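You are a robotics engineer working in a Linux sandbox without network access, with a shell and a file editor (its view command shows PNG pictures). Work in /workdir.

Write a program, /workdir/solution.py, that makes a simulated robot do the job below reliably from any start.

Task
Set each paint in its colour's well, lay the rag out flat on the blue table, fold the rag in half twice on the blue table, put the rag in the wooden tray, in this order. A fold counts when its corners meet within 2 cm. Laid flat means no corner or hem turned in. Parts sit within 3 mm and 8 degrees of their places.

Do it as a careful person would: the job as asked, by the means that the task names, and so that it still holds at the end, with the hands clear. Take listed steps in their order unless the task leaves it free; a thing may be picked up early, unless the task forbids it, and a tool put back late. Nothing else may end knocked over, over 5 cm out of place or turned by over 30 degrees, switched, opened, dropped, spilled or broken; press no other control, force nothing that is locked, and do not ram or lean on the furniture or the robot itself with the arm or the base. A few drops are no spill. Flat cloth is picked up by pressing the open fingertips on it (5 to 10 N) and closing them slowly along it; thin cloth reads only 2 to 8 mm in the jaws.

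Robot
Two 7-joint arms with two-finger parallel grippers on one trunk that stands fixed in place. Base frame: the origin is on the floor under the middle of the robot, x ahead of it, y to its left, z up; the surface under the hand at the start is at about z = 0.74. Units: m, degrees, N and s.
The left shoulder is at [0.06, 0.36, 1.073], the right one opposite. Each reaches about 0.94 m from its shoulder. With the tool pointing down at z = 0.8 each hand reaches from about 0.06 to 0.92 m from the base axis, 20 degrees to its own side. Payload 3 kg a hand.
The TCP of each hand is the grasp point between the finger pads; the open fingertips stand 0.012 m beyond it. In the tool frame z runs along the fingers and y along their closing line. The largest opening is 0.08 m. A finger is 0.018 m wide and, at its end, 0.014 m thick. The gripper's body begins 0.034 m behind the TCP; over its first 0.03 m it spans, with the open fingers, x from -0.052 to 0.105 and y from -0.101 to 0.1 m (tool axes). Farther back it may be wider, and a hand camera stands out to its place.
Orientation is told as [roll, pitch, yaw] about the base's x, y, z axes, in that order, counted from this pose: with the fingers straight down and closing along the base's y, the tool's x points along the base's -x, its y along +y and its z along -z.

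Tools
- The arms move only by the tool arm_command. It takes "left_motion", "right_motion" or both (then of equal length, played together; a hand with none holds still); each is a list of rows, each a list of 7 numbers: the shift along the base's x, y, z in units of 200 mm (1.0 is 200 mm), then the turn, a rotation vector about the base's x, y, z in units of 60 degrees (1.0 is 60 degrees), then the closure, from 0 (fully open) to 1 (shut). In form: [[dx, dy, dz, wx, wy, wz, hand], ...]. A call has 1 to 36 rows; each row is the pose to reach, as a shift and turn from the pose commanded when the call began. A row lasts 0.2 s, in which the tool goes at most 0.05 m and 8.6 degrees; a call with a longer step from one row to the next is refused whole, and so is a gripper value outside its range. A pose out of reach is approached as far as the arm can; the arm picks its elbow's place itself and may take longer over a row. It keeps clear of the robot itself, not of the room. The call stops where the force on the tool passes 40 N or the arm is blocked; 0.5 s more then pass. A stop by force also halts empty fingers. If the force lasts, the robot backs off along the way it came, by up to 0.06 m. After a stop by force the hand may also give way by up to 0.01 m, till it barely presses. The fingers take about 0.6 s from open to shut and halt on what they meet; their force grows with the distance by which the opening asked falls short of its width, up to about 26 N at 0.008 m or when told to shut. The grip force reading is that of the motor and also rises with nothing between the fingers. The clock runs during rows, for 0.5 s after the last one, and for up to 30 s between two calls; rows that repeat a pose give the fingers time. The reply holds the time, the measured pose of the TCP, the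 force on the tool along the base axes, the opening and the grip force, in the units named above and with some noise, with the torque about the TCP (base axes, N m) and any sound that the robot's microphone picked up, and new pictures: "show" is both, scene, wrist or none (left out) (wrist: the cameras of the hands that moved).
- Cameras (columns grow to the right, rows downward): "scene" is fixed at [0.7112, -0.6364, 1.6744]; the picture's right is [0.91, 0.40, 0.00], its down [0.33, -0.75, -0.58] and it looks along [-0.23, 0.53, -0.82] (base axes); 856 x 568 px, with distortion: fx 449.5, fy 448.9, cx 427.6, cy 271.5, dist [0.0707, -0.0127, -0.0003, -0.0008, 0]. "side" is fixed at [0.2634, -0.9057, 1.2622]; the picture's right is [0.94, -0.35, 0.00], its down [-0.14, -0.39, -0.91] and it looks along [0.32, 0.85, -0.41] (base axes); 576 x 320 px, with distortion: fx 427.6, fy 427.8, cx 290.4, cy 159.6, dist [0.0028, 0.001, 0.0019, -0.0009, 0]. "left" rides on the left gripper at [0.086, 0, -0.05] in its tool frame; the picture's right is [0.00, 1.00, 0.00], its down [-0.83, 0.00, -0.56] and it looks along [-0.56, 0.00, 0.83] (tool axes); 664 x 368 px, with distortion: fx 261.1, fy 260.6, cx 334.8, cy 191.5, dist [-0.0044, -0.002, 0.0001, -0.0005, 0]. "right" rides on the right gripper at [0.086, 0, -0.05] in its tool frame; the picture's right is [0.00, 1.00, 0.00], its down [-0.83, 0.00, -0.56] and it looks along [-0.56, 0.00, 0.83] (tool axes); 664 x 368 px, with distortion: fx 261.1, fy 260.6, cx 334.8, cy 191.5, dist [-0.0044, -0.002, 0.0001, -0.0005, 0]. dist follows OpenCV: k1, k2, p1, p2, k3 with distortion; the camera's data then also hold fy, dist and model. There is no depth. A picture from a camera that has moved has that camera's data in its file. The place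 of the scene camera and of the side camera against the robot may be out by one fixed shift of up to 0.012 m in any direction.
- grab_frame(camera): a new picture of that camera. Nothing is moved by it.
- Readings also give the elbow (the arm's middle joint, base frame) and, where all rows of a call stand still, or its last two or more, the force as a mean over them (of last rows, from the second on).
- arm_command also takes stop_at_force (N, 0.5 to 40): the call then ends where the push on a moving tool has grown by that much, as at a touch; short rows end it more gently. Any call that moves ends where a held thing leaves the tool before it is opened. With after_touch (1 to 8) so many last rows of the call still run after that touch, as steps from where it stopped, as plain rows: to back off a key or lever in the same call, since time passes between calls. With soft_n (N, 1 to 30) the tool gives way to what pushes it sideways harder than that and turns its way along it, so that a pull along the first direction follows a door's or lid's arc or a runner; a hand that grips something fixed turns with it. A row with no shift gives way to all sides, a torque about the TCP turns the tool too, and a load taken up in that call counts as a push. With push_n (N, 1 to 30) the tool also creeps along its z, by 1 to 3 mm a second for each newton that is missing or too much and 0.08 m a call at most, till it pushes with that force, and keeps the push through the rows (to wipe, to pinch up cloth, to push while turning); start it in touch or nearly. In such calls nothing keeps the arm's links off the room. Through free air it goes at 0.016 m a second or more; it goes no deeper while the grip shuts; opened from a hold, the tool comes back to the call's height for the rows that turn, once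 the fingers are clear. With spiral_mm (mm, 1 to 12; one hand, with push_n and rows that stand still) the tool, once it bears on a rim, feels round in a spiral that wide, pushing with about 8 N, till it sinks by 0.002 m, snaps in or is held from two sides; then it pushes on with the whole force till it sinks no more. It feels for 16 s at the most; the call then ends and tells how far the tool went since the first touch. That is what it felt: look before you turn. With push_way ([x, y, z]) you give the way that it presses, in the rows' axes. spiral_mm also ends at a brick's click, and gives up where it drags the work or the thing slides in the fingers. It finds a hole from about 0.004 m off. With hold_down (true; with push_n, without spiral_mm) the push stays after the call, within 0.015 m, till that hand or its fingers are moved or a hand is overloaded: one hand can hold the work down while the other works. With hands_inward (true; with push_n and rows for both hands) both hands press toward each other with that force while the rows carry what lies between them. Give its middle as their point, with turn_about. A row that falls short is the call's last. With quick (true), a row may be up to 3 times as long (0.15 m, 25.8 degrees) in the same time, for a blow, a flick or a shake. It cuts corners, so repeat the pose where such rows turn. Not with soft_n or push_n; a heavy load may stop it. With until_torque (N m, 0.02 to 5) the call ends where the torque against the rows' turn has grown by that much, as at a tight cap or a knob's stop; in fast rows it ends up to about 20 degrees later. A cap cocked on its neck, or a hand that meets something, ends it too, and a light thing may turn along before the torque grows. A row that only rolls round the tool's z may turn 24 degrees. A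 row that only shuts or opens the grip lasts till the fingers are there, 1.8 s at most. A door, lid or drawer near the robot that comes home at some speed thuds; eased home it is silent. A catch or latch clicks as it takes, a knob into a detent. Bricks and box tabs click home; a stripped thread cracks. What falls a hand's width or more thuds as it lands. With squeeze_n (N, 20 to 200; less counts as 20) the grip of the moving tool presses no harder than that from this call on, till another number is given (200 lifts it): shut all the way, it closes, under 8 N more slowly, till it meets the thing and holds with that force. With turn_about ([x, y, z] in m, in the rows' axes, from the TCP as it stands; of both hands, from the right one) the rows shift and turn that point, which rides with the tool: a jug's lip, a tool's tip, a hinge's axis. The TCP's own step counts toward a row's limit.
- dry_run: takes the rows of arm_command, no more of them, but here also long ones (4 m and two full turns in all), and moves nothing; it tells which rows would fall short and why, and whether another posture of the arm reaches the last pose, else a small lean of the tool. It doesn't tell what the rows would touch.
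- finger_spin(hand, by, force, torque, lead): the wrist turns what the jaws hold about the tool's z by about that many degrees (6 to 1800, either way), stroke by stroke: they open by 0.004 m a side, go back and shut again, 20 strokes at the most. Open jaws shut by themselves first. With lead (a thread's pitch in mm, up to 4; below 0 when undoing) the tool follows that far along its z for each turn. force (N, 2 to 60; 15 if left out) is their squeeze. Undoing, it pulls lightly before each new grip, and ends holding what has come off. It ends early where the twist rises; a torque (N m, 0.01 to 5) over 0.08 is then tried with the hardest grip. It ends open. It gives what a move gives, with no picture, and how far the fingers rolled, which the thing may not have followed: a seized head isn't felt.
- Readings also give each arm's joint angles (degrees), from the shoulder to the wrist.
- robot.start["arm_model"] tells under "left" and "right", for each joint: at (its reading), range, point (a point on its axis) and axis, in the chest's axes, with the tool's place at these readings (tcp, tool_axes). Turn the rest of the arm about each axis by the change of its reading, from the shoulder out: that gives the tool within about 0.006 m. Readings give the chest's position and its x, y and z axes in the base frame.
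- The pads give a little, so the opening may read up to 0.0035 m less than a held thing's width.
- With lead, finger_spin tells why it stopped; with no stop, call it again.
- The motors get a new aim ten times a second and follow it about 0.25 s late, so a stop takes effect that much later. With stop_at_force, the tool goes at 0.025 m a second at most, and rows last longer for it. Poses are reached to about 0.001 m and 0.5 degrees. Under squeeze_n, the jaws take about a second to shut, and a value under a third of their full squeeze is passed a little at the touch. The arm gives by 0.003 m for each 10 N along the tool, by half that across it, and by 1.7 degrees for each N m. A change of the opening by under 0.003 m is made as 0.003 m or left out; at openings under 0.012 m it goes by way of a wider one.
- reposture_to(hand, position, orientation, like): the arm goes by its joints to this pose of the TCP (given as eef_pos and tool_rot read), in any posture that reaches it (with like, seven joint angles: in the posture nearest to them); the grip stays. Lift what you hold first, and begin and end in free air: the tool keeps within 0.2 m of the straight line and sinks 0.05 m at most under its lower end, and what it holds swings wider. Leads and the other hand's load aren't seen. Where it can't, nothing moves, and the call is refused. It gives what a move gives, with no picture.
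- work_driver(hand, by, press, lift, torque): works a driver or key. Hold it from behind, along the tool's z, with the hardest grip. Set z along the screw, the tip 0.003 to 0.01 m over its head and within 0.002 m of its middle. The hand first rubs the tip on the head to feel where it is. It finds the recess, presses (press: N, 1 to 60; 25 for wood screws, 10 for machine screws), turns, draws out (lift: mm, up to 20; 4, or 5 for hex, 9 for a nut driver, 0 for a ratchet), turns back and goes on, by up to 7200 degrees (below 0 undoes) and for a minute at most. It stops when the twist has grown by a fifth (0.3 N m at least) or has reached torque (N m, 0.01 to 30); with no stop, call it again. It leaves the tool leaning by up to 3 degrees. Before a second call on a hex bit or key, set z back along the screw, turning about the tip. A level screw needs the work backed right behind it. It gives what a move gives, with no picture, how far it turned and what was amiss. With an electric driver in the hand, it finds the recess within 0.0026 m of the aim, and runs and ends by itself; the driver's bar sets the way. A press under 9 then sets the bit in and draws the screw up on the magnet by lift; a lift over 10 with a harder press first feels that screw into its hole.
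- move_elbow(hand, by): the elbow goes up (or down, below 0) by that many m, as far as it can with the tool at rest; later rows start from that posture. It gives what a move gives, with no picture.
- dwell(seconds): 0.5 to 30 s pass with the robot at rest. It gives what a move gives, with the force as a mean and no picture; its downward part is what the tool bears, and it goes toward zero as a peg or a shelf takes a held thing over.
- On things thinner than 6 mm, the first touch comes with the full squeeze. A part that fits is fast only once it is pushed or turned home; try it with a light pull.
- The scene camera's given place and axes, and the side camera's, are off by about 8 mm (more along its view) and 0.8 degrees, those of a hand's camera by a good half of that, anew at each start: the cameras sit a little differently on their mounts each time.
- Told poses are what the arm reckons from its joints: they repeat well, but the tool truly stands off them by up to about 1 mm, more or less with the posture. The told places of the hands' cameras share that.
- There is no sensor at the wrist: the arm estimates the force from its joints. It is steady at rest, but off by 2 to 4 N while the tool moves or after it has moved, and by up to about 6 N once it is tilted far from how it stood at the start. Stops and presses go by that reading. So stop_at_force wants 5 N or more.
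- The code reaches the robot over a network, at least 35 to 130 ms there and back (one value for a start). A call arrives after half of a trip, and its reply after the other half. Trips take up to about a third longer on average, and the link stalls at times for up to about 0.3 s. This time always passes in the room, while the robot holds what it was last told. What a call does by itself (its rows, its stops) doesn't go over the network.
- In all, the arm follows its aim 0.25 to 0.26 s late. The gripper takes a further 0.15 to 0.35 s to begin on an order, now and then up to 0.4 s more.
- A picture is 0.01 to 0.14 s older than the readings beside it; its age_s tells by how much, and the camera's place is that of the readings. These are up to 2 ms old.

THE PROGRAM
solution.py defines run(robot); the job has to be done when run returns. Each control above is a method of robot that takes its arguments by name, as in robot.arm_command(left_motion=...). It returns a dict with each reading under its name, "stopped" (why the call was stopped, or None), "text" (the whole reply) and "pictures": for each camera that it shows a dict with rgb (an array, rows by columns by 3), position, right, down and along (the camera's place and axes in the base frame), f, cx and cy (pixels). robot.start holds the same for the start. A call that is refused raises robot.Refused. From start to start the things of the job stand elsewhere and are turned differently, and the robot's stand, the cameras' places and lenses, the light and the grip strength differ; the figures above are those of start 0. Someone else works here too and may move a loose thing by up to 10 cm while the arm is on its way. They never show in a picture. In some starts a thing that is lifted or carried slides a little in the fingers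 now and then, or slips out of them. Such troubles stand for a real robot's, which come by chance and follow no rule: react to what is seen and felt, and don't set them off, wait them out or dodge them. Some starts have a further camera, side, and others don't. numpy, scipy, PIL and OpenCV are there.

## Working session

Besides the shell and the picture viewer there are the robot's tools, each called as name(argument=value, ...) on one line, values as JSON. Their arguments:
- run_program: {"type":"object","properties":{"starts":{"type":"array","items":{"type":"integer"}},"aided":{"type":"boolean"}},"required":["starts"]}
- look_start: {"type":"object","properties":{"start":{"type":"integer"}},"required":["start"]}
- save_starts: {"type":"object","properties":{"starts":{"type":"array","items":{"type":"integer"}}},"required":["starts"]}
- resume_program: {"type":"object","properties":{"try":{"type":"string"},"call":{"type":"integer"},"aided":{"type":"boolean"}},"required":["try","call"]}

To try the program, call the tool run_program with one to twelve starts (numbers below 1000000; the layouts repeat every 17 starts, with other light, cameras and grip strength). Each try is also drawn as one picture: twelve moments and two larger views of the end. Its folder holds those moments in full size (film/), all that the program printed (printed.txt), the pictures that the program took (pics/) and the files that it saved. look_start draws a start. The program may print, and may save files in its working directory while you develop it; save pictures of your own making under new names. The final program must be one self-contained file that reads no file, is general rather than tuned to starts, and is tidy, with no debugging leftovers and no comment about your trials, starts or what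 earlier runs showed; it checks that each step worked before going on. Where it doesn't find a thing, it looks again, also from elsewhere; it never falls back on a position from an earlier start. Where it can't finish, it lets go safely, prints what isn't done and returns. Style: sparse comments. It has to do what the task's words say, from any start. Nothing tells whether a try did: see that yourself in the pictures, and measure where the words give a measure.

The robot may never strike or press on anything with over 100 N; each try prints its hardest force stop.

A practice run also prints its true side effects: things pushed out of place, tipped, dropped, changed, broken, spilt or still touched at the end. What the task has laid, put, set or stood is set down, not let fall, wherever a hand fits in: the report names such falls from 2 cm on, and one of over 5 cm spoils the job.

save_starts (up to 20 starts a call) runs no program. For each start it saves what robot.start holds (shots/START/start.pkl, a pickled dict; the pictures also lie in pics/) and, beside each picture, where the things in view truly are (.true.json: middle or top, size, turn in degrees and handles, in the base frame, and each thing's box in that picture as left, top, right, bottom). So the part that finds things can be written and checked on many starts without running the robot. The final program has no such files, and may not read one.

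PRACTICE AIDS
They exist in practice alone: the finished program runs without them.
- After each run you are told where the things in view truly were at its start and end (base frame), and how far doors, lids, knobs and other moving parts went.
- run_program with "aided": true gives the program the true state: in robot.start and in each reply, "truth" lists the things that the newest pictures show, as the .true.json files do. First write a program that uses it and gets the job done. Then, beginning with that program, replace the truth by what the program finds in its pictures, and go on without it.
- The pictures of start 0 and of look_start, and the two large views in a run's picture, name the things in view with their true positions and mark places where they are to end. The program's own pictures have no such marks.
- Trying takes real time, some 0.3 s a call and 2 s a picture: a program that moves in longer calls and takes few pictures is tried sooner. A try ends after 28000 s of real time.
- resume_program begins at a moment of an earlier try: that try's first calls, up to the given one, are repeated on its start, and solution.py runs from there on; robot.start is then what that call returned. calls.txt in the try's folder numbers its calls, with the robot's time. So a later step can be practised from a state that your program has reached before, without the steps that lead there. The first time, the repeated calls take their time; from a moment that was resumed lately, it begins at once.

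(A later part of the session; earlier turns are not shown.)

```bash
cd /workdir && cat dev/y.py dev/z.py dev/q12.py
```

```text
class Y(X):
    def __init__(s, robot):
        X.__init__(s, robot); s.e = np.array([max(s.x0 + 0.03, 0.40), np.clip(0, s.cy - 0.22, s.cy - 0.12)]); s.o = s.e + [0.16, 0]
    def drag(s, L, R, L2, R2, a=0, turn=0, t=0, push=4, op=0.0):
        rig = s.rig; s.down(L, R, op, t, push, a=a); n = int(max(np.linalg.norm(L2 - L) / 0.015, abs(turn) / 5, 3)); P = {h: [] for h in HANDS}
        for i in range(1, n + 1):
            f = i / n; m = (L + R) / 2 * (1 - f) + (L2 + R2) / 2 * f; b = bearing(L - R) + f * wrap(bearing(L2 - R2) - bearing(L - R)); d = np.linalg.norm(L - R) * (1 - f) + f * np.linalg.norm(L2 - R2)
            for h, k in SIDE.items(): P[h].append((at(m + k * d / 2 * way(b), rig.place(h)[2]), Rotation.from_euler('z', f * turn, degrees=True).as_matrix() @ rig.axes(h), None))
        rig.move(**P, rest=1, push_n=push); rig.shift(HANDS, [0, 0, 0.06], step=0.02)
    def predrag(s):
        c = s.cs(); ok = lambda d: all(stretch(h, at(c[i] + d - [0.018, 0], 0.75), facing(-k * 90)) < FULL_STRETCH - 0.008 for h, k, i in (('left', 1, 3), ('right', -1, 2)))
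        if ok(np.zeros(2)): return
        d = np.array([0, s.o[1] - c[:, 1].mean()])
        while not ok(d): d[0] -= 0.01
        L = (c[0] + c[3]) / 2 + [0, -0.012]; R = (c[1] + c[2]) / 2 + [0, 0.012]; d[0] -= 0.01
        s.drag(L, R, L + d, R + d); s.cs('P', np.array([s.x0, 0]))
    def tips(s, P, roll, t, g=None):
        out = {}
        for (h, k), p in zip(SIDE.items(), P):
            ax = tipped(facing(-k * 90, t), 0, roll); out[h] = (p - 0.012 * ax[:, 2], ax, g)
        return out
    def go(s, poses, **k): return s.rig.move(**{h: [p[h] for p in poses] for h in HANDS}, **k)
    def scoop(s, ys, n, roll=45, t=0):
        rig = s.rig; c = np.array([np.cos(np.radians(roll)), 0, np.sin(np.radians(roll))])
        pose = lambda dx, dz, g, out=0: s.tips([np.array([s.x0 + dx, y + k * out, 0.74 + dz]) + c * g / 2 for y, k in zip(ys, (1, -1))], roll, t, g)
        s.go([pose(-0.04, 0.07, 0.066, 0.02)])
        for h in HANDS: rig.raise_elbow(h)
        s.go([pose(-0.05, 0.03, 0.066), pose(-0.05, -0.026, 0.066), pose(-0.012, -0.026, 0.066)], step=0.018, rest=1); s.pics(n + '0')
        s.go([pose(-0.008, -0.004, 0.04), pose(-0.006, 0.002, 0.02)], count=3, rest=1); s.pics(n + 'g')
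        rig.grip(HANDS, 0, rest=1, squeeze_n=26); s.pics(n + '1'); s.cs(n + 'shut', np.array([s.x0, 0]))
        if min(rig.gap(h) for h in HANDS) < 0.001: raise Trouble('empty')
    def corners3(s):
        s.cs(); return np.array(s.r.thing('rag')[0]['own_corners'])
    def turnover(s, ys, pairs, n, t=0, end=30, bias=0.0, h_end=0.036):
        """pairs: per hand (held corner ids, target corner ids)"""
        rig = s.rig; c = s.corners3(); tip = [rig.place(h) + 0.012 * rig.axes(h)[:, 2] for h in HANDS]
        depth = [np.linalg.norm((c[A].mean(0) - p)[[0, 2]]) for (A, B), p in zip(pairs, tip)]; dy = [p[1] - c[A].mean(0)[1] for (A, B), p in zip(pairs, tip)]
        if len(pairs[0][0]) == 2: depth = [depth[1]] * 2
        log('N', n, 'depth', np.round(np.array(depth) * 1000))
        xB = np.mean([c[B, 0].mean() for A, B in pairs]); D = np.clip(xB - max(0.69, s.x0 + 0.195), 0, 0.12)
        s.go([s.tips([at([s.x0 + dx, y], 0.74 + z) for y in ys], r, t) for dx, z, r in ((0.0 - D * 0.4, 0.05, 40), (0.05 - D, 0.105, 22))], step=0.02, rest=1)
        def aim(P):
            c = s.cs(n + 'aim', np.array([s.x0, 0]))
            return [s.tips([at(c[B].mean(0) + [u - (d - 0.025), y + bias], 0.74 + z) for (A, B), d, y in zip(pairs, depth, dy)], r, t) for u, z, r in P]
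        s.go(aim([(-0.20, 0.115, 10), (-0.14, 0.12, 0), (-0.085, 0.088, -18), (-0.058, 0.06, -end)]), step=0.02, rest=1); s.pics(n + 'near')
        s.go(aim([(-0.035, h_end, -end)]), step=0.012, rest=1); s.pics(n + 'down'); s.cs(n + 'down', np.array([s.x0, 0]))
        rig.grip(HANDS, 0.04, count=2, rest=1); s.pics(n + 'open'); rig.shift(HANDS, [0.018, 0, 0.005], step=0.01); rig.shift(HANDS, [0, 0, 0.07], step=0.02)
        return s.cs(n, np.array([s.x0, 0]))
    def fold1(s, bias=0.0):
        c = s.cs(); y = c[:2, 1].mean(); w = min(np.linalg.norm(c[0] - c[1]) + 0.008, 0.319); ins = np.array([0.05, 0.0]); side = np.array([0, 0.018]); X_ = s.x0 - 0.032
        s.drag(c[0] + ins - side, c[1] + ins + side, np.array([X_, y + w / 2]) + ins - side, np.array([X_, y - w / 2]) + ins + side)
        c = s.cs('E1', np.array([s.x0, 0])); ys = c[0, 1] - 0.013, c[1, 1] + 0.013; s.scoop(ys, 'F1')
        c = s.turnover(ys, [([0], [3]), ([1], [2])], 'F1', bias=bias); s.top('F1', c.mean(0) - [0.08, 0], 0.3); return c
    def turn_strip(s, mode):
        c = s.cs(); A, B = c[1:3].mean(0), c[[0, 3]].mean(0); b = bearing(B - A); H = (A + B) / 2; n = way(b + 90); half = np.linalg.norm(B - A) / 2
        P = lambda H, b, u, v: H + u * way(b) + v * way(b + 90); H2 = np.array([max(s.x0 + 0.18, 0.5), s.o[1] - 0.075])
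        if mode == 0: s.away('left'); s.push_to(P(H, b, 0, 0.075), b + 90 - 180, P(H2, 0, 0, 0.075), -b, op=0.08)
        else: s.drag(P(H, b, 0.075, 0.13), P(H, b, -0.075, 0.02), P(H2, 0, 0.075, 0.13), P(H2, 0, -0.075, 0.02), a=b - 90 + 36, turn=-b, t=-8)
        c = s.cs('R', np.array([s.x0, 0])); A, B = c[1:3].mean(0), c[[0, 3]].mean(0); b = bearing(B - A); A2 = np.array([s.x0 - 0.032, A[1]])
        s.drag(P(A, b, 0.05, 0.133), P(A, b, 0.05, 0.013), P(A2, 0, 0.05, 0.133), P(A2, 0, 0.05, 0.013), a=b, turn=-b, t=-12)
        c = s.cs('E2', np.array([s.x0, 0])); s.top('E2', A2 + [0.16, 0.07], 0.3); return c
    def fold2(s):
        c = s.cs(); y = c[1:3, 1].max(); ys = y + 0.133, y + 0.013; s.scoop(ys, 'F2', t=-12)
        c = s.turnover(ys, [([1, 2], [0, 3])] * 2, 'F2', t=-12, end=24); s.top('F2', c.mean(0) + [-0.08, 0.08], 0.28); return c
    def carry(s, T):
        s.away('left'); c = s.cs(); C = c.mean(0); b = bearing(s.out.mean(0) - C); b %= 360; p = C + 0.10 * way(b); y = s.o[1] - 0.05; q = np.array([max(s.x0 + 0.14, 0.45), y])
        s.push_to(p, b, q, -b, op=0.07); c = s.cs('R2', np.array([s.x0, 0])); C = c.mean(0); b = bearing(s.out.mean(0) - C)
        s.push_to(C + 0.075 * way(b), b, np.array([s.x0 - 0.042 + 0.075, y]), -b); c = s.cs('slid', np.array([s.x0, 0]))
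        s.face(c.mean(0)[1]); s.totray(T, 0.195, lead=45, end=30, z=0.79)

class Z(Y):
    def __init__(s, robot):
        Y.__init__(s, robot); s.robot = robot; s.e[0] = np.clip(s.x0 + 0.07, 0.40, 0.535); s.o = s.e + [0.16, 0]; s.O = np.array([s.x0, 0])
    def pull(s, p, q):
        rig = s.rig; h = min(HANDS, key=lambda h: max(np.linalg.norm(a - SHOULDER[h][:2]) for a in (p, q)))
        s.away('left' if h == 'right' else 'right')
        far = max((p, q), key=lambda a: np.linalg.norm(a - SHOULDER[h][:2])); ax = within_reach(h, at(far + 0.012 * unit(far - SHOULDER[h][:2]), 0.745), facing(bearing(far - SHOULDER[h][:2]) + 180 * 0 - SIDE[h] * 60))
        tip = lambda a, z: at(a, z) - 0.012 * ax[:, 2]
        rig.travel(h, tip(p, 0.77), ax, 0.0); rig.move(**{h: (tip(p, 0.733), ax, None)}, stop_at_force=5)
        rig.move(**{h: (at(tip(q, 0), rig.place(h)[2] - 0.0005), ax, None)}, step=0.015, rest=1, push_n=4, push_way=[0, 0, -1]); rig.shift([h], [0, 0, 0.07], step=0.025)
    def near(s):
        for _ in range(4):
            c = s.cs()
            for h, k, i, b, ins in (('right', -1, 2, -110, (-0.03, 0.02)), ('left', 1, 3, 180, (-0.07, -0.025))):
                ok = lambda p: stretch(h, at(p - [0.018, k * 0.012], 0.75), facing(-k * 90)) < FULL_STRETCH - 0.004
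                if ok(c[i]): continue
                t = 0.0
                while not ok(c[i] + t * way(b)) and t < 0.25: t += 0.005
                s.pull(c[i] + ins, c[i] + ins + (t + 0.015) * way(b)); s.cs('P', s.O); break
            else: return
    def dry(s, poses):
        m = {}; rig = s.rig
        for h in poses[0]:
            p0, a0 = rig.place(h), rig.axes(h)
            m[h + '_motion'] = [[*map(float, (p[h][0] - p0) / .2), *map(float, Rotation.from_matrix(p[h][1] @ a0.T).as_rotvec(degrees=True) / 60), 0.2] for p in poses]
        return 'short' not in s.robot.dry_run(**m)['text']
    def scoop(s, ys, n, roll=45, t=0, hands=HANDS):
        rig = s.rig
        def pose(dx, dz, g, r, out=0):
            P = s.tips([np.array([s.x0 + dx, y + k * out, 0.74 + dz]) + np.array([np.cos(np.radians(r)), 0, np.sin(np.radians(r))]) * g / 2 for y, k in zip(ys, (1, -1))], r, t, g)
            return {h: P[h] for h in hands}
        go = lambda P, **k: rig.move(**{h: [p[h] for p in P] for h in hands}, **k)
        pre = pose(max(0.03, 0.385 - s.x0), 0.14, 0.066, 45, 0.05)
        go([{h: (p, facing(-SIDE[h] * 90, t), g) for h, (p, _, g) in pre.items()}])
        for h in hands: rig.reply = s.r.reposture_to(hand=h, position=[float(a) for a in pre[h][0]], orientation=[float(a) for a in Rotation.from_matrix(pre[h][1] @ facing(0)).as_euler('xyz', degrees=True)], like=[45, 0, 0, 160, -125, 36, 70])
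        for r0, r1, r2, dz, g in ((45, 45, 45, -0.026, 0.066), (28, 36, 42, -0.026, 0.076), (24, 32, 38, -0.026, 0.078), (20, 24, 29, -0.018, 0.078), (18, 22, 26, -0.016, 0.079)):
            P = [pose(-0.042, 0.04, g, r0), pose(-0.045, dz, g, r0), pose(-0.012 if r0 > 40 else -0.018, dz, g, r0), pose(-0.008, -0.004, 0.04, r1), pose(-0.006, 0.002 + (45 - r2) * 0.0004, 0.02, r2)]
            if s.dry(P): break
        else: raise Trouble('no scoop')
        log('N', n, 'roll', r0); s.roll = r2
        go(P[:1]); go(P[1:3], step=0.018, rest=1); s.pics(n + '0'); go(P[3:], count=3, rest=1)
        rig.grip(hands, 0, rest=1, squeeze_n=26); s.pics(n + '1'); s.cs(n + 'shut', s.O)
        if min(rig.gap(h) for h in hands) < 0.001: raise Trouble('empty')
    def straighten(s):
        c = s.cs(); y = c[:, 1].mean(); w = min(np.linalg.norm(c[0] - c[1]) + 0.008, 0.319); ins = np.array([0.03, 0.0]); side = np.array([0, 0.018]); X_ = max(c[:2, 0].mean() - 0.05, s.x0 + 0.008)
        s.drag(c[0] + ins - side, c[1] + ins + side, np.array([X_, y + w / 2]) + ins - side, np.array([X_, y - w / 2]) + ins + side); s.cs('D', s.O)
    def carry(s, T, flip=1, over=0.042):
        s.away('left'); c = s.cs(); C = c.mean(0); b = bearing(s.out.mean(0) - C); b %= 360; p = C + 0.10 * way(b); y = s.o[1] - 0.05; q = np.array([max(s.x0 + 0.14, 0.45), y])
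        s.push_to(p, b, q, -b, op=0.07); c = s.cs('R2', s.O); C = c.mean(0); b = bearing(s.out.mean(0) - C)
        s.push_to(C + (over + 0.033) * way(b), b, np.array([s.x0 + 0.033, y]), -b); c = s.cs('slid', s.O)
        s.scoop([0, c.mean(0)[1]], 'T', hands=['right']); s.totray(T, 0.237 - over, flip)
    def totray(s, T, L, flip, h='right', n='T', end=27, z=0.792, lead=45):
        rig = s.rig; p = rig.place(h); A = lambda r: tipped(facing(90 + lead - 180 * flip), lead, r); A0 = lambda r: tipped(facing(90), 0, r); roll = s.roll
        rig.move(**{h: [(p + [0.005, 0, 0.05], A0(roll), None), (p + [0.04, 0, L * 0.75], A0(roll / 2), None), (at([max(p[0] + 0.08, 0.45), p[1]], p[2] + L + 0.06), A0(0), None)]}, step=0.02, rest=1); s.cs(n + 'hang')
        H = (L + 0.02) / 2; F = lambda P: [(at(T + u * way(lead), zz), A(r), None) for u, zz, r in P]
        rig.move(**{h: F([(H, 0.745 + L + 0.06, 0)])}, step=0.025, rest=2); rig.raise_elbow(h)
        rig.move(**{h: F([(H, 0.745 + L + 0.012, 5), (H - 0.35 * L, 0.745 + 0.88 * L, 20), (H - 0.7 * L, 0.745 + 0.55 * L, end), (-H + 0.03, z, end)])}, step=0.015, rest=1); s.cs(n + 'in', T); s.pic(h, n + 'in')
        rig.grip([h], 0.04, count=2, rest=1); rig.shift([h], at(-0.018 * way(lead), 0.006), step=0.01); rig.shift([h], [0, 0, 0.08], step=0.02); s.cs(n, T)
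        v = rig.look('right', T, 0.3, 20); cv2.imwrite(f't_{n}.png', v.plan(make_grid(T, 0.21, 0.001), 0.748)[0][::-1, ::-1, ::-1])

class W(Z):
    def scoop(s, ys, n, roll=45, t=0, hands=HANDS):
        rig = s.rig; E = s.x0 - 0.01; L = s.over
        def pose(dx, dz, g, r, out=0):
            P = s.tips([np.array([E + dx / 1000, y + k * out, 0.74 + dz / 1000]) + np.array([np.cos(np.radians(r)), 0, np.sin(np.radians(r))]) * g / 2 for y, k in zip(ys, (1, -1))], r, t, g)
            return {h: P[h] for h in hands}
        go = lambda P, **k: rig.move(**{h: [p[h] for p in P] for h in hands}, **k)
        pre = pose(max(40, 385 - E * 1000), 140, 0.066, 45, 0.05)
        go([{h: (p, facing(-SIDE[h] * 90, t), g) for h, (p, _, g) in pre.items()}])
        for h in hands: rig.reply = s.r.reposture_to(hand=h, position=[float(a) for a in pre[h][0]], orientation=[float(a) for a in Rotation.from_matrix(pre[h][1] @ facing(0)).as_euler('xyz', degrees=True)], like=[45, 0, 0, 160, -125, 36, 70])
        for r0, r2, dz in ((42, 45, -32), (34, 45, -30), (27, 42, -28), (24, 38, -26), (20, 32, -18), (18, 30, -17), (17, 28, -15)):
            g = 0.078; x1 = min(-9, -L + 2 + (-8 - dz) * np.tan(np.radians(r0)) - 3); x2 = x1 + 1; e = s.ex
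            P = [pose(-L - 12, 40, g, r0), pose(-L - 12, dz, g, r0), pose(x1, dz, g, r0), pose(x2, -5, 0.055, r0 + (r2 - r0) * 0.3), pose(x2 * 0.6, 6, 0.035, r0 + (r2 - r0) * 0.7), pose(e - 2, 6 + e + (45 - r2) * 0.4, 0.02, r2)]
            if s.dry(P): break
        else: raise Trouble('no scoop')
        log('N', n, 'roll', r0, round(x1)); s.roll = r2
        go(P[:1]); go(P[1:3], step=0.018, rest=1); s.pics(n + '0'); go(P[3:], count=2, rest=1)
        rig.grip(hands, 0, rest=1, squeeze_n=26); s.pics(n + '1'); s.cs(n + 'shut', s.O)
        if min(rig.gap(h) for h in hands) < 0.001: raise Trouble('empty')
    def fold1(s):
        c = s.cs(); y = c[:2, 1].mean(); w = min(np.linalg.norm(c[0] - c[1]) + 0.008, 0.319); ins = np.array([0.05, 0.0]); side = np.array([0, 0.018]); X_ = s.x0 - 0.01 - s.over / 1000
        s.drag(c[0] + ins - side, c[1] + ins + side, np.array([X_, y + w / 2]) + ins - side, np.array([X_, y - w / 2]) + ins + side)
        c = s.cs('E1', s.O); ys = c[0, 1] - 0.013, c[1, 1] + 0.013; s.scoop(ys, 'F1')
        c = s.turnover(ys, [([0], [3]), ([1], [2])], 'F1'); s.top('F1', c.mean(0) - [0.08, 0], 0.3); return c
    def turn_strip(s):
        c = s.cs(); A, B = c[1:3].mean(0), c[[0, 3]].mean(0); b = bearing(B - A); H = (A + B) / 2
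        P = lambda H, b, u, v: H + u * way(b) + v * way(b + 90); H2 = np.array([max(s.x0 + 0.18, 0.5), s.o[1] - 0.075])
        s.away('left'); s.push_to(P(H, b, 0, 0.075), b + 90 - 180, P(H2, 0, 0, 0.075), -b, op=0.08)
        c = s.cs('R', s.O); A, B = c[1:3].mean(0), c[[0, 3]].mean(0); b = bearing(B - A); A2 = np.array([s.x0 - 0.01 - s.over / 1000, A[1]])
        s.drag(P(A, b, 0.05, 0.133), P(A, b, 0.05, 0.013), P(A2, 0, 0.05, 0.133), P(A2, 0, 0.05, 0.013), a=b, turn=-b, t=-12)
        c = s.cs('E2', s.O); s.top('E2', A2 + [0.16, 0.07], 0.3); return c

def run(robot):
    x = W(robot); v = {6: (23, 3, 26), 23: (23, -2, 26), 40: (28, 0, 30), 57: (19, 3, 22), 1: (23, 3, 26), 18: (28, 0, 31), 0: (23, 3, 26), 13: (28, 0, 31), 9: (23, 3, 26), 5: (28, 0, 31), 14: (23, 3, 31), 15: (28, 0, 26)}[START]; log('VAR', v)
    x.over, x.ex = v[:2]
    try:
        x.away('left'); x.park(); T = np.array([max(x.x0 + 0.2, 0.5), x.cy - 0.56]); x.near()
        x.flatten(0, 0, 0.32, 'A'); x.straighten()
        x.smooth(3, 1, 0.456, 'S1'); x.smooth(0, 2, 0.448, 'S2'); x.top('S', x.cs().mean(0))
        x.fold1(); x.turn_strip(); x.fold2(); x.over = v[2]; x.carry(T, 0, v[2] / 1000 + 0.01)
    except (Trouble, robot.Refused) as e: log('TROUBLE', e)
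```

```bash
cd /workdir && cat src/paints.py
```

```text
WELL_OFFSET = 0.0386
PAN_LENGTH = 0.044
PAN_GRIP_Z = 0.7642
PAN_CARRY_Z = 0.787
SEARCH_SPOTS = np.array([[0.57, 0.45], [0.70, 0.60], [0.45, 0.35], [0.70, 0.20], [0.45, 0.70], [0.57, 0.0]])


def easy_yaw(hand, spot, angle):
    """Of the two yaws along a line, the one that leaves the wrist more room."""
    return free_yaw(hand, spot) + wrap(angle - free_yaw(hand, spot), 180)


class Palette:
    """The row of swatches; the wells lie to the left of its bearing."""

    def __init__(self, view, patches):
        spots = np.array([patches['swatch', c][0] for c in COLOURS])
        self.middle, self.angle = rectangle(spots, 1)[:2]
        white = [view.plan(make_grid(self.middle + side * 0.04 * way(self.angle + 90), (0.1, 0.024), 0.002, self.angle),
                           TABLE_Z)[0].min(-1).mean() for side in (1, -1)]
        self.angle += 180 * (white[1] > white[0])
        self.along = dict(zip(COLOURS, (spots - self.middle) @ way(self.angle)))

    def swatch(self, colour):
        return self.middle + self.along[colour] * way(self.angle)

    def well(self, colour):
        return self.swatch(colour) + WELL_OFFSET * way(self.angle + 90)

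    def update(self, patches):
        """Keeps a known place unless most swatches are in view or it has clearly moved."""
        seen = [c for c in COLOURS if ('swatch', c) in patches]
        if not seen:
            return False
        spots = np.array([patches['swatch', c][0] for c in seen])
        if len(seen) < 4 and min(np.linalg.norm(s - self.swatch(c)) for s, c in zip(spots, seen)) < 0.003:
            return True
        along = np.array([self.along[c] for c in seen])
        if len(seen) > 1:
            self.angle = bearing((along - along.mean()) @ spots)
        else:
            self.angle += wrap(patches['swatch', seen[0]][1] - self.angle, 180)
        self.middle = spots.mean(0) - along.mean() * way(self.angle)
        return True


class Painter:
    """Sets the paints in their wells with the left hand."""

    def __init__(self, rig):
        self.rig = rig
        self.palette = None
        self.pans = {}

    def note(self, view):
        patches = find_patches(view, 0.05)
        self.pans.update({c: patches['pan', c] for c in COLOURS if ('pan', c) in patches})
        if self.palette:
            self.palette.update(patches)
        return patches

    def calibrate(self):
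        rig = self.rig
        for spot in SEARCH_SPOTS:
            view = rig.look('left', spot, 0.45, 0, 8)
            patches = find_patches(view, 0.15)
            if len(patches) < 2:
                continue
            middle = np.mean([p[0] for p in patches.values()], 0)
            views = [view, rig.look('left', middle, 0.28, 60)]
            patches.update(find_patches(views[-1], 0.15))
            groups = [[p[0] for k, p in patches.items() if k[0] == kind] for kind in PATCH]
            if not all(groups):
                continue
            pans, swatches = (np.mean(g, 0) for g in groups)
            views += [rig.look('left', *where) for where in (
                (swatches, 0.17, 0), (pans, 0.13, 0, 34), ((pans + swatches) / 2, 0.26, -90))]
            error, left = calibrate(views)
            log('calib', error, left)
            if left > 0.0012:
                continue
            rig.camera_error['left'] = error
            for view in (View(v.picture, error) for v in views[1:]):
                patches = self.note(view)
                if all(('swatch', c) in patches for c in COLOURS):
                    self.palette = Palette(view, patches)
            if self.palette:
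                return
        raise Trouble("the paints and the palette weren't found")

    def search(self, key, spot):
        """Looks for a patch, first round where it was last seen."""
        views = [(spot, 0.28, 0, 10), (self.palette.middle, 0.28, -90), (spot, 0.3, -70)]
        for where in views + [(s, 0.4, 0) for s in SEARCH_SPOTS]:
            if key in self.note(self.rig.look('left', *where)):
                return
        raise Trouble(f"the {key[1]} {key[0]} wasn't found")

    def find_well(self, colour):
        for _ in range(4):
            spot = self.palette.middle
            patches = self.note(self.rig.look('left', spot, 0.18, easy_yaw('left', spot, self.palette.angle + 90)))
            if sum(kind == 'swatch' for kind, _ in patches) < 3:
                self.search(('swatch', colour), spot)
            elif np.linalg.norm(self.palette.middle - spot) < 0.02:
                return

    def plan(self, colour):
        """Yaws at the paint and at its well, and the least pitch with which the hand gets to both."""
        (spot, angle), well = self.pans[colour][:2], self.palette.well(colour)
        options = []
        for take, put in itertools.product((angle + 90, angle - 90), (self.palette.angle, self.palette.angle + 180)):
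            ends = ((spot, take), (well, put))
            margin = min(yaw_margin('left', p, yaw) for p, yaw in ends)
            for pitch in range(-14, 30, 2):
                if all(stretch('left', at(p, PAN_GRIP_Z - 0.004), facing(yaw, pitch)) < FULL_STRETCH for p, yaw in ends):
                    options.append((20 * abs(pitch) + 0.2 * abs(wrap(take - put)) - min(margin, 90) + 900 * (margin < 8),
                                    take, put, pitch))
        if not options:
            raise Trouble(f'the {colour} paint or its well is out of reach')
        return min(options)[1:]

    def take(self, colour):
        """Returns the yaw and pitch for the well once the paint is in the hand."""
        rig, key = self.rig, ('pan', colour)
        for _ in range(5):
            aim = self.pans[colour][0]
            if key not in self.note(rig.look('left', aim, 0.17, self.plan(colour)[0], opening=0.062)):
                self.search(key, aim)
                continue
            spot, (take, put, pitch) = self.pans[colour][0], self.plan(colour)
            if np.linalg.norm(spot - aim) > 0.03:
                continue
            rig.travel('left', at(spot, 0.79), facing(take, pitch), over=0.79)
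            again = find_patches(rig.view('left'), 0.15).get(key)
            log('pan', colour, self.pans[colour], again, take, put, pitch)
            if again and np.linalg.norm(again[0] - spot) < 0.005:
                break
        else:
            return None
        if rig.move(left=(at(spot, PAN_GRIP_Z + abs(pitch) * 0.00015), facing(take, pitch), None), stop_at_force=8):
            rig.grip(['left'], 0.047)
            rig.grip(['left'], 0.03, rest=2, squeeze_n=26)
            if abs(rig.gap('left') - PAN_LENGTH) < 0.004:
                return put, pitch
        self.let_go()
        return None

    def let_go(self):
        self.rig.grip(['left'], 0.056, rest=1)
        self.rig.move(left=(at(self.rig.place('left'), 0.8), None, None))

    def put(self, colour, yaw, pitch):
        """Carries the paint low, so that it has no way to fall, and presses it home."""
        rig, palette = self.rig, self.palette
        source, source_axes = rig.place('left'), rig.axes('left')
        rig.move(left=(at(source, PAN_CARRY_Z), None, None), step=0.015)
        for _ in range(4):
            aim = palette.well(colour)
            yaw += wrap(palette.angle - yaw, 180)
            axes = facing(yaw, pitch)
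            if rig.gap('left') > 0.036:
                rig.move(left=(at(aim, PAN_CARRY_Z), axes, None), step=0.03, rest=1)
            if rig.gap('left') < 0.036:
                self.pans[colour] = ((source[:2] + rig.place('left')[:2]) / 2, yaw + 90)
                return self.let_go()
            patches = find_patches(rig.view('left'))
            swatches = [np.linalg.norm(p[0] - palette.swatch(c)) for (kind, c), p in patches.items() if kind == 'swatch']
            log('over', np.round(swatches, 4))
            if swatches and min(swatches) < 0.003:
                break
            if not palette.update(patches):
                rig.move(left=(at(source, PAN_CARRY_Z), source_axes, None), step=0.03)
                rig.move(left=(source, None, None), stop_at_force=6)
                return self.let_go()
        rig.move(left=(at(aim, source[2] - 0.001), axes, None), stop_at_force=6)
        log('touch', rig.place('left')[2] - source[2], rig.place('left')[:2] - aim)
        for feel in ({}, {'spiral_mm': 2}):
            if rig.place('left')[2] > source[2] + 0.0025 and rig.gap('left') > 0.036:
                rig.grip(['left'], None, rest=4, push_n=9, push_way=[0, 0, -1], **feel)
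            log('seat', rig.place('left')[2] - source[2], rig.place('left')[:2] - aim)
        self.let_go()

    def unset(self):
        """The colours that don't sit down in their wells, as views from several sides tell."""
        palette, sights, seated = self.palette, {c: [] for c in COLOURS}, {}
        self.find_well('red')
        middle = palette.middle + 0.025 * way(palette.angle + 90)
        for side, forward, turn in ((0.075, 0, 90), (-0.075, 0, 90), (0, 30, 90), (0, 25, 0), (0, -15, 90)):
            yaw = easy_yaw('left', middle, palette.angle + turn)
            view = self.rig.look('left', middle + side * way(yaw + 90), 0.19, yaw, forward)
            for (kind, c), (spot, angle, *_) in self.note(view).items():
                if kind == 'pan' and c not in seated:
                    sights[c].append(np.r_[spot, (view.origin[:2] - spot) / (view.origin[2] - PAN_TOP)])
                    spots, slopes = np.hsplit(np.array(sights[c]) - np.mean(sights[c], 0), 2)
                    if (slopes ** 2).sum() > 0.12:
                        rise = -(spots * slopes).sum() / (slopes ** 2).sum()
                        off = np.mean(sights[c], 0) @ np.r_[np.eye(2), rise * np.eye(2)] - palette.well(c)
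                        log('check', c, np.round(off * 1000, 1), round(rise * 1000, 1), round(wrap(angle - palette.angle - 90, 180), 1))
                        seated[c] = (np.linalg.norm(off) < 0.0025 and rise < 0.002
                                     and abs(wrap(angle - palette.angle - 90, 180)) < 5)
            if len(seated) == len(COLOURS):
                break
        return [c for c in COLOURS if not seated.get(c)]

    def set_all(self):
        self.calibrate()
        todo = list(COLOURS)
        for _ in range(4):
            for colour in todo:
                self.find_well(colour)
                if colour not in self.pans:
                    self.search(('pan', colour), self.palette.middle)
                hold = self.take(colour)
                if hold:
                    self.put(colour, *hold)
            todo = self.unset()
            if not todo:
                return
        raise Trouble('not in their wells: ' + ', '.join(todo))
```

```bash
cd /workdir && cat dev/uv.sh dev/sheet.py dev/vs.py dev/ld.py dev/dry.py; ls runs | tail -30; ls runs/054_start0 runs/054_start0/pics | head -120; du -sh runs; df -h /workdir
```

```text
#!/bin/bash
# uv.sh run regex [starts regex]
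for d in $(ls -d /workdir/runs/$(printf %03d $1)_start* | sort -t t -k3 -n | grep -E "start(${3:-.*})\$"); do echo "== ${d##*start} $(grep -h '^VAR' $d/log.txt | sed 's/VAR//' | tr '\n' '|' | cut -c1-80)"; grep -E "^UV ($2) |STOP.*block|TEXT.*reach.*\(row|^TROUBLE|^N .*depth|STOP.*40" $d/log.txt | sed -E 's/^UV //; s/  */ /g; s/\[ /[/g; s/ p [0-9]+ [0-9]+ q [0-9]+ [0-9]+ d [0-9]+ [0-9]+//; s/open [0-9.]+ //; s/ hand out of reach, approached as far as the arm can://; s/0\.0([0-9]{3})/\1/g' | cut -c1-120; done
from ld import *
n=int(sys.argv[1]); sc=float(sys.argv[2]); names=sys.argv[3].split(','); sel=[int(a) for a in sys.argv[5:]]; mode=sys.argv[4] if len(sys.argv)>4 else 'h'
ds=[d for d in runs(n) if not sel or sno(d) in sel]
def get(d,nm):
    im=cv2.imread(f'{d}/{nm}.png')
    if im is None: return np.zeros((10,10,3),np.uint8)
    if nm.startswith('v_'): im=im[60:330,150:520]
    im=cv2.resize(im,None,fx=sc,fy=sc,interpolation=cv2.INTER_AREA); cv2.putText(im,f'{sno(d)} {nm[2:]}',(3,12),0,.4,(0,255,255),1); return im
if mode=='h': tile([get(d,nm) for nm in names for d in ds],len(ds))
elif mode=='v': tile([get(d,nm) for d in ds for nm in names],len(names))
else: tile([get(d,nm) for d in ds for nm in names],int(mode))
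from ld import *
d=sorted(glob.glob('/workdir/runs/*'))[-1] if sys.argv[1]=='-' else glob.glob('/workdir/runs/'+sys.argv[1]+'*')[0]
names=sys.argv[2].split(','); hs=sys.argv[3] if len(sys.argv)>3 else 'lr'; ims=[]; sc=.62
for h in hs:
    for n in names:
        im=cv2.imread(f'{d}/v_{n}_{h}.png')
        if im is None: im=cv2.imread(f'{d}/t_{n}.png'); im=np.zeros((268,410,3),np.uint8) if im is None else cv2.resize(im,(268,268),interpolation=cv2.INTER_AREA)
        else: im=im[100:368,130:540]
        cv2.putText(im,n+' '+h,(3,16),0,.6,(0,255,255),1); ims.append(cv2.resize(im,None,fx=sc,fy=sc,interpolation=cv2.INTER_AREA))
tile(ims,len(names) if len(hs)>1 else min(len(names),6))
import glob,json,cv2,numpy as np,sys,os
sys.path.insert(0,'/workdir/dev')
def src(*names):
    g={}
    for n in names: exec(open(f'/workdir/src/{n}.py').read(),g)
    return g
def pics(d,cam='left',start=False):
    out=[]
    for f in sorted(glob.glob(f'{d}/pics/*_{cam}.png')):
        if '/000_' in f and not start: continue
        p=json.load(open(f[:-3]+'json')); p['rgb']=cv2.imread(f)[...,::-1].copy(); p['file']=f; out.append(p)
    return out
def tile(ims,cols,name='/workdir/dev/a.png'):
    W=max(i.shape[1] for i in ims);H=max(i.shape[0] for i in ims)
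    ims=[cv2.copyMakeBorder(i,0,H-i.shape[0]+2,0,W-i.shape[1]+2,0) for i in ims]
    while len(ims)%cols: ims.append(ims[0]*0)
    cv2.imwrite(name,np.vstack([np.hstack(ims[i:i+cols]) for i in range(0,len(ims),cols)]))
def runs(n): return sorted(glob.glob(f'/workdir/runs/{n:03d}_start*'),key=lambda d:int(d.split('start')[1]))
def sno(d): return int(d.split('start')[1])
"""runs solution.run against a fake robot to catch plain errors"""
import sys, os, json, glob, pickle, numpy as np, runpy, tempfile
from scipy.spatial.transform import Rotation as R
src=sys.argv[1]; truths=sorted(glob.glob(f'/workdir/runs/{src}/truth_*.json'), key=lambda f:int(f.split('_')[-1][:-5]))
start=pickle.load(open('/workdir/shots/6/start.pkl','rb')); code='/workdir/solution.py'
class Robot:
    class Refused(Exception): pass
    def __init__(s): s.start=dict(start); s.st=dict(start); s.n=0; s.start['truth']=json.load(open(truths[0]))
    def rep(s):
        s.n+=1; t=[f for f in truths if int(f.split('_')[-1][:-5])<=s.n] or truths[:1]
        return dict(s.st, stopped=None, text='', truth=json.load(open(t[-1])))
    def arm_command(s,**k):
        for h in ('left','right'):
            if h+'_motion' in k:
                m=np.array(k[h+'_motion']); assert len(m)<=36; d=np.diff(np.r_[np.zeros((1,7)),m],axis=0)
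                assert np.linalg.norm(d[:,:3],axis=1).max()*0.2<=0.0501,(s.n,d)
                s.st[h+'_eef_pos']=list(np.array(s.st[h+'_eef_pos'])+m[-1,:3]*0.2)
                s.st[h+'_tool_rot']=list((R.from_rotvec(m[-1,3:6]*60,degrees=True)*R.from_euler('xyz',s.st[h+'_tool_rot'],degrees=True)).as_euler('xyz',degrees=True))
                s.st[h+'_finger_gap']=max(0.003,0.08*(1-m[-1,6]))
        return s.rep()
    def grab_frame(s,camera): return s.rep()
    def move_elbow(s,**k): return s.rep()
    def dry_run(s,**k): return dict(text='every row is in reach')
    def reposture_to(s,hand,position,orientation,like=None): s.st[hand+'_eef_pos']=position; s.st[hand+'_tool_rot']=orientation; return s.rep()
    def dwell(s,**k): return s.rep()
for k in sys.argv[2:]:
    d=tempfile.mkdtemp(suffix=f'_start{k}'); os.chdir(d); r=Robot(); runpy.run_path(code)['run'](r); print(k,'ok',r.n); os.system(f'rm -rf {d}')
051_start10
051_start11
051_start13
051_start7
051_start8
052_start0
052_start1
052_start12
052_start13
052_start16
052_start2
052_start3
052_start4
052_start6
052_start7
052_start8
052_start9
053_start10
054_start0
054_start1
054_start13
054_start14
054_start15
054_start18
054_start23
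054_start40
054_start5
054_start57
054_start6
054_start9
runs/054_start0:
calls.txt
film
film.png
log.txt
pics
printed.txt
solution.py
t_A.png
t_E2.png
t_F1.png
t_F2.png
t_S.png
t_T.png
truth_1.json
truth_10.json
truth_101.json
truth_103.json
truth_104.json
truth_105.json
truth_107.json
truth_108.json
truth_109.json
truth_111.json
truth_112.json
truth_115.json
truth_118.json
truth_119.json
truth_125.json
truth_136.json
truth_139.json
truth_140.json
truth_146.json
truth_147.json
truth_150.json
truth_151.json
truth_152.json
truth_153.json
truth_155.json
truth_157.json
truth_158.json
truth_159.json
truth_161.json
truth_162.json
truth_163.json
truth_165.json
truth_166.json
truth_169.json
truth_172.json
truth_174.json
truth_179.json
truth_18.json
truth_184.json
truth_189.json
truth_19.json
truth_190.json
truth_193.json
truth_194.json
truth_195.json
truth_197.json
truth_201.json
truth_202.json
truth_206.json
truth_208.json
truth_22.json
truth_23.json
truth_25.json
truth_29.json
truth_32.json
truth_33.json
truth_43.json
truth_44.json
truth_55.json
truth_57.json
truth_58.json
truth_69.json
truth_71.json
truth_72.json
truth_75.json
truth_76.json
truth_86.json
truth_9.json
truth_92.json
truth_93.json
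truth_96.json
truth_97.json
truth_98.json
truth_99.json
v_A0_l.png
v_A0_r.png
v_A1_l.png
v_A1_r.png
v_F10_l.png
v_F10_r.png
v_F11_l.png
v_F11_r.png
v_F1down_l.png
v_F1down_r.png
v_F1near_l.png
v_F1near_r.png
v_F1open_l.png
v_F1open_r.png
v_F20_l.png
v_F20_r.png
v_F21_l.png
v_F21_r.png
v_F2down_l.png
v_F2down_r.png
v_F2near_l.png
v_F2near_r.png
v_F2open_l.png
v_F2open_r.png
v_T0_l.png
v_T0_r.png
v_T1_l.png
v_T1_r.png
v_Tin_r.png

runs/054_start0/pics:
000_left.json
7.0G	runs
Filesystem      Size  Used Avail Use% Mounted on
/dev/vda        252G  8.6G   73G  11% /
```

```bash
cd /workdir/dev && python sheet.py 54 0.55 t_A,t_S,t_F1,t_E2,t_F2,t_T v 0 1 9 5 14; ./uv.sh 54 'A|D|S1|S2|E1|F1shut|F1|R|E2|F2shut|F2|R2|slid|Tshut|T' '0|9|6'
```

```text
== 0  (23, 3, 26)|
A u [-153 -150 157 154] v [168 -140 -159 156] z [1 5 2 2] max 450 top 15 gap 442 438
D u [31 30 344 347] v [166 -150 -164 150] z [1 5 1 1] max 454 top 9 gap 0.0 0.0
S1 u [-194 -202 111 124] v [164 -153 -161 158] z [1 4 1 1] max 450 top 10 gap 0.0 0.0
S2 u [-194 -202 114 124] v [166 -153 -161 158] z [1 4 1 1] max 450 top 7 gap 0.0 0.0
E1 u [-28 -33 285 285] v [164 -154 -153 166] z [-12 1 1 1] max 451 top 7 gap 0.0 0.0
F1shut u [-17 -17 285 285] v [162 -150 -153 166] z [30 31 1 1] max 438 top 31 gap 019 019
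N F1 depth [20. 22.]
F1 u [288 285 286 283] v [163 -156 -152 164] z [7 2 1 1] max 320 top 16 gap 0.04 0.04
R u [339 21 25 341] v [-78 -79 -80 -72] z [6 1 1 1] max 320 top 16 gap 0.08 0.08
 STOP stopped in row 1 (left hand): the arm was blocked (arm near the other arm); the commanded pose is now the measured
E2 u [297 -21 -17 299] v [-54 -83 -84 -48] z [6 1 1 1] max 321 top 16 gap 0.0 0.0
F2shut u [297 -13 -8 299] v [-54 -78 -81 -48] z [6 27 21 1] max 314 top 35 gap 029 026
N F2 depth [11. 11.]
F2 u [284 293 284 286] v [-61 -60 -60 -56] z [5 7 14 1] max 13 top 49 gap 0.04 397
R2 u [41 36 41 44] v [-48 -56 -49 -54] z [5 7 14 1] max 14 top 49 gap 0.08 694
slid u [-36 -40 -36 -29] v [-46 -54 -47 -52] z [3 5 13 -10] max 24 top 49 gap 0.08 595
Tshut u [-22 -25 -24 -16] v [-47 -54 -46 -52] z [35 40 40 28] max 15 top 50 gap 0.08 045
T u [-81 -80 -82 -74] v [-83 -86 -77 -83] z [9 11 18 6] max 15 top 47 gap 0.08 403
== 6  (23, 3, 26)|
A u [-153 -150 156 157] v [168 -139 -159 157] z [1 5 3 3] max 449 top 14 gap 442 438
D u [105 105 418 421] v [166 -150 -165 149] z [1 5 2 1] max 455 top 10 gap 0.0 0.0
S1 u [-195 -203 109 124] v [165 -153 -163 155] z [1 4 2 1] max 449 top 11 gap 0.0 0.0
S2 u [-195 -203 114 124] v [166 -153 -163 155] z [1 4 1 1] max 451 top 7 gap 0.0 0.0
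E1 u [-27 -32 286 288] v [164 -155 -156 162] z [-10 3 1 1] max 450 top 7 gap 0.0 0.0
F1shut u [0 -9 286 288] v [162 -147 -156 162] z [19 34 1 1] max 429 top 34 gap 0.0 019
TROUBLE empty
== 9  (23, 3, 26)|
A u [-151 -150 161 145] v [172 -139 -156 159] z [1 5 1 1] max 452 top 17 gap 436 436
D u [31 32 345 346] v [168 -149 -161 155] z [1 5 1 1] max 454 top 10 gap 0.0 0.0
S1 u [-194 -200 112 124] v [165 -153 -160 161] z [1 4 2 1] max 451 top 10 gap 0.0 0.0
S2 u [-194 -200 115 124] v [166 -153 -160 161] z [1 4 1 1] max 451 top 7 gap 0.0 0.0
E1 u [-29 -34 283 286] v [165 -153 -155 165] z [-8 0 1 1] max 451 top 7 gap 0.0 0.0
F1shut u [-16 -18 283 286] v [161 -148 -155 165] z [31 33 1 1] max 437 top 33 gap 0.002 0.002
N F1 depth [20. 22.]
F1 u [295 285 286 284] v [156 -161 -154 164] z [10 1 1 1] max 325 top 18 gap 0.04 398
R u [337 20 27 344] v [-78 -77 -79 -67] z [10 1 1 1] max 324 top 18 gap 801 801
E2 u [282 -34 -28 290] v [-81 -77 -78 -70] z [10 -7 -5 1] max 324 top 18 gap 0.0 0.0
F2shut u [282 -21 -13 290] v [-81 -71 -75 -70] z [10 37 28 1] max 313 top 37 gap 029 029
N F2 depth [22. 22.]
F2 u [281 293 278 287] v [-82 -79 -82 -71] z [4 7 12 1] max 17 top 30 gap 398 398
R2 u [40 35 43 45] v [-47 -57 -44 -59] z [4 7 11 1] max 18 top 30 gap 799 697
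slid u [-36 -42 -33 -30] v [-46 -55 -42 -58] z [3 6 11 -7] max 24 top 30 gap 799 598
Tshut u [-23 -26 -22 -15] v [-45 -55 -41 -57] z [35 43 38 28] max 20 top 43 gap 799 044
T u [-89 -86 -88 -76] v [-81 -88 -72 -85] z [9 11 17 6] max 20 top 33 gap 799 405
```

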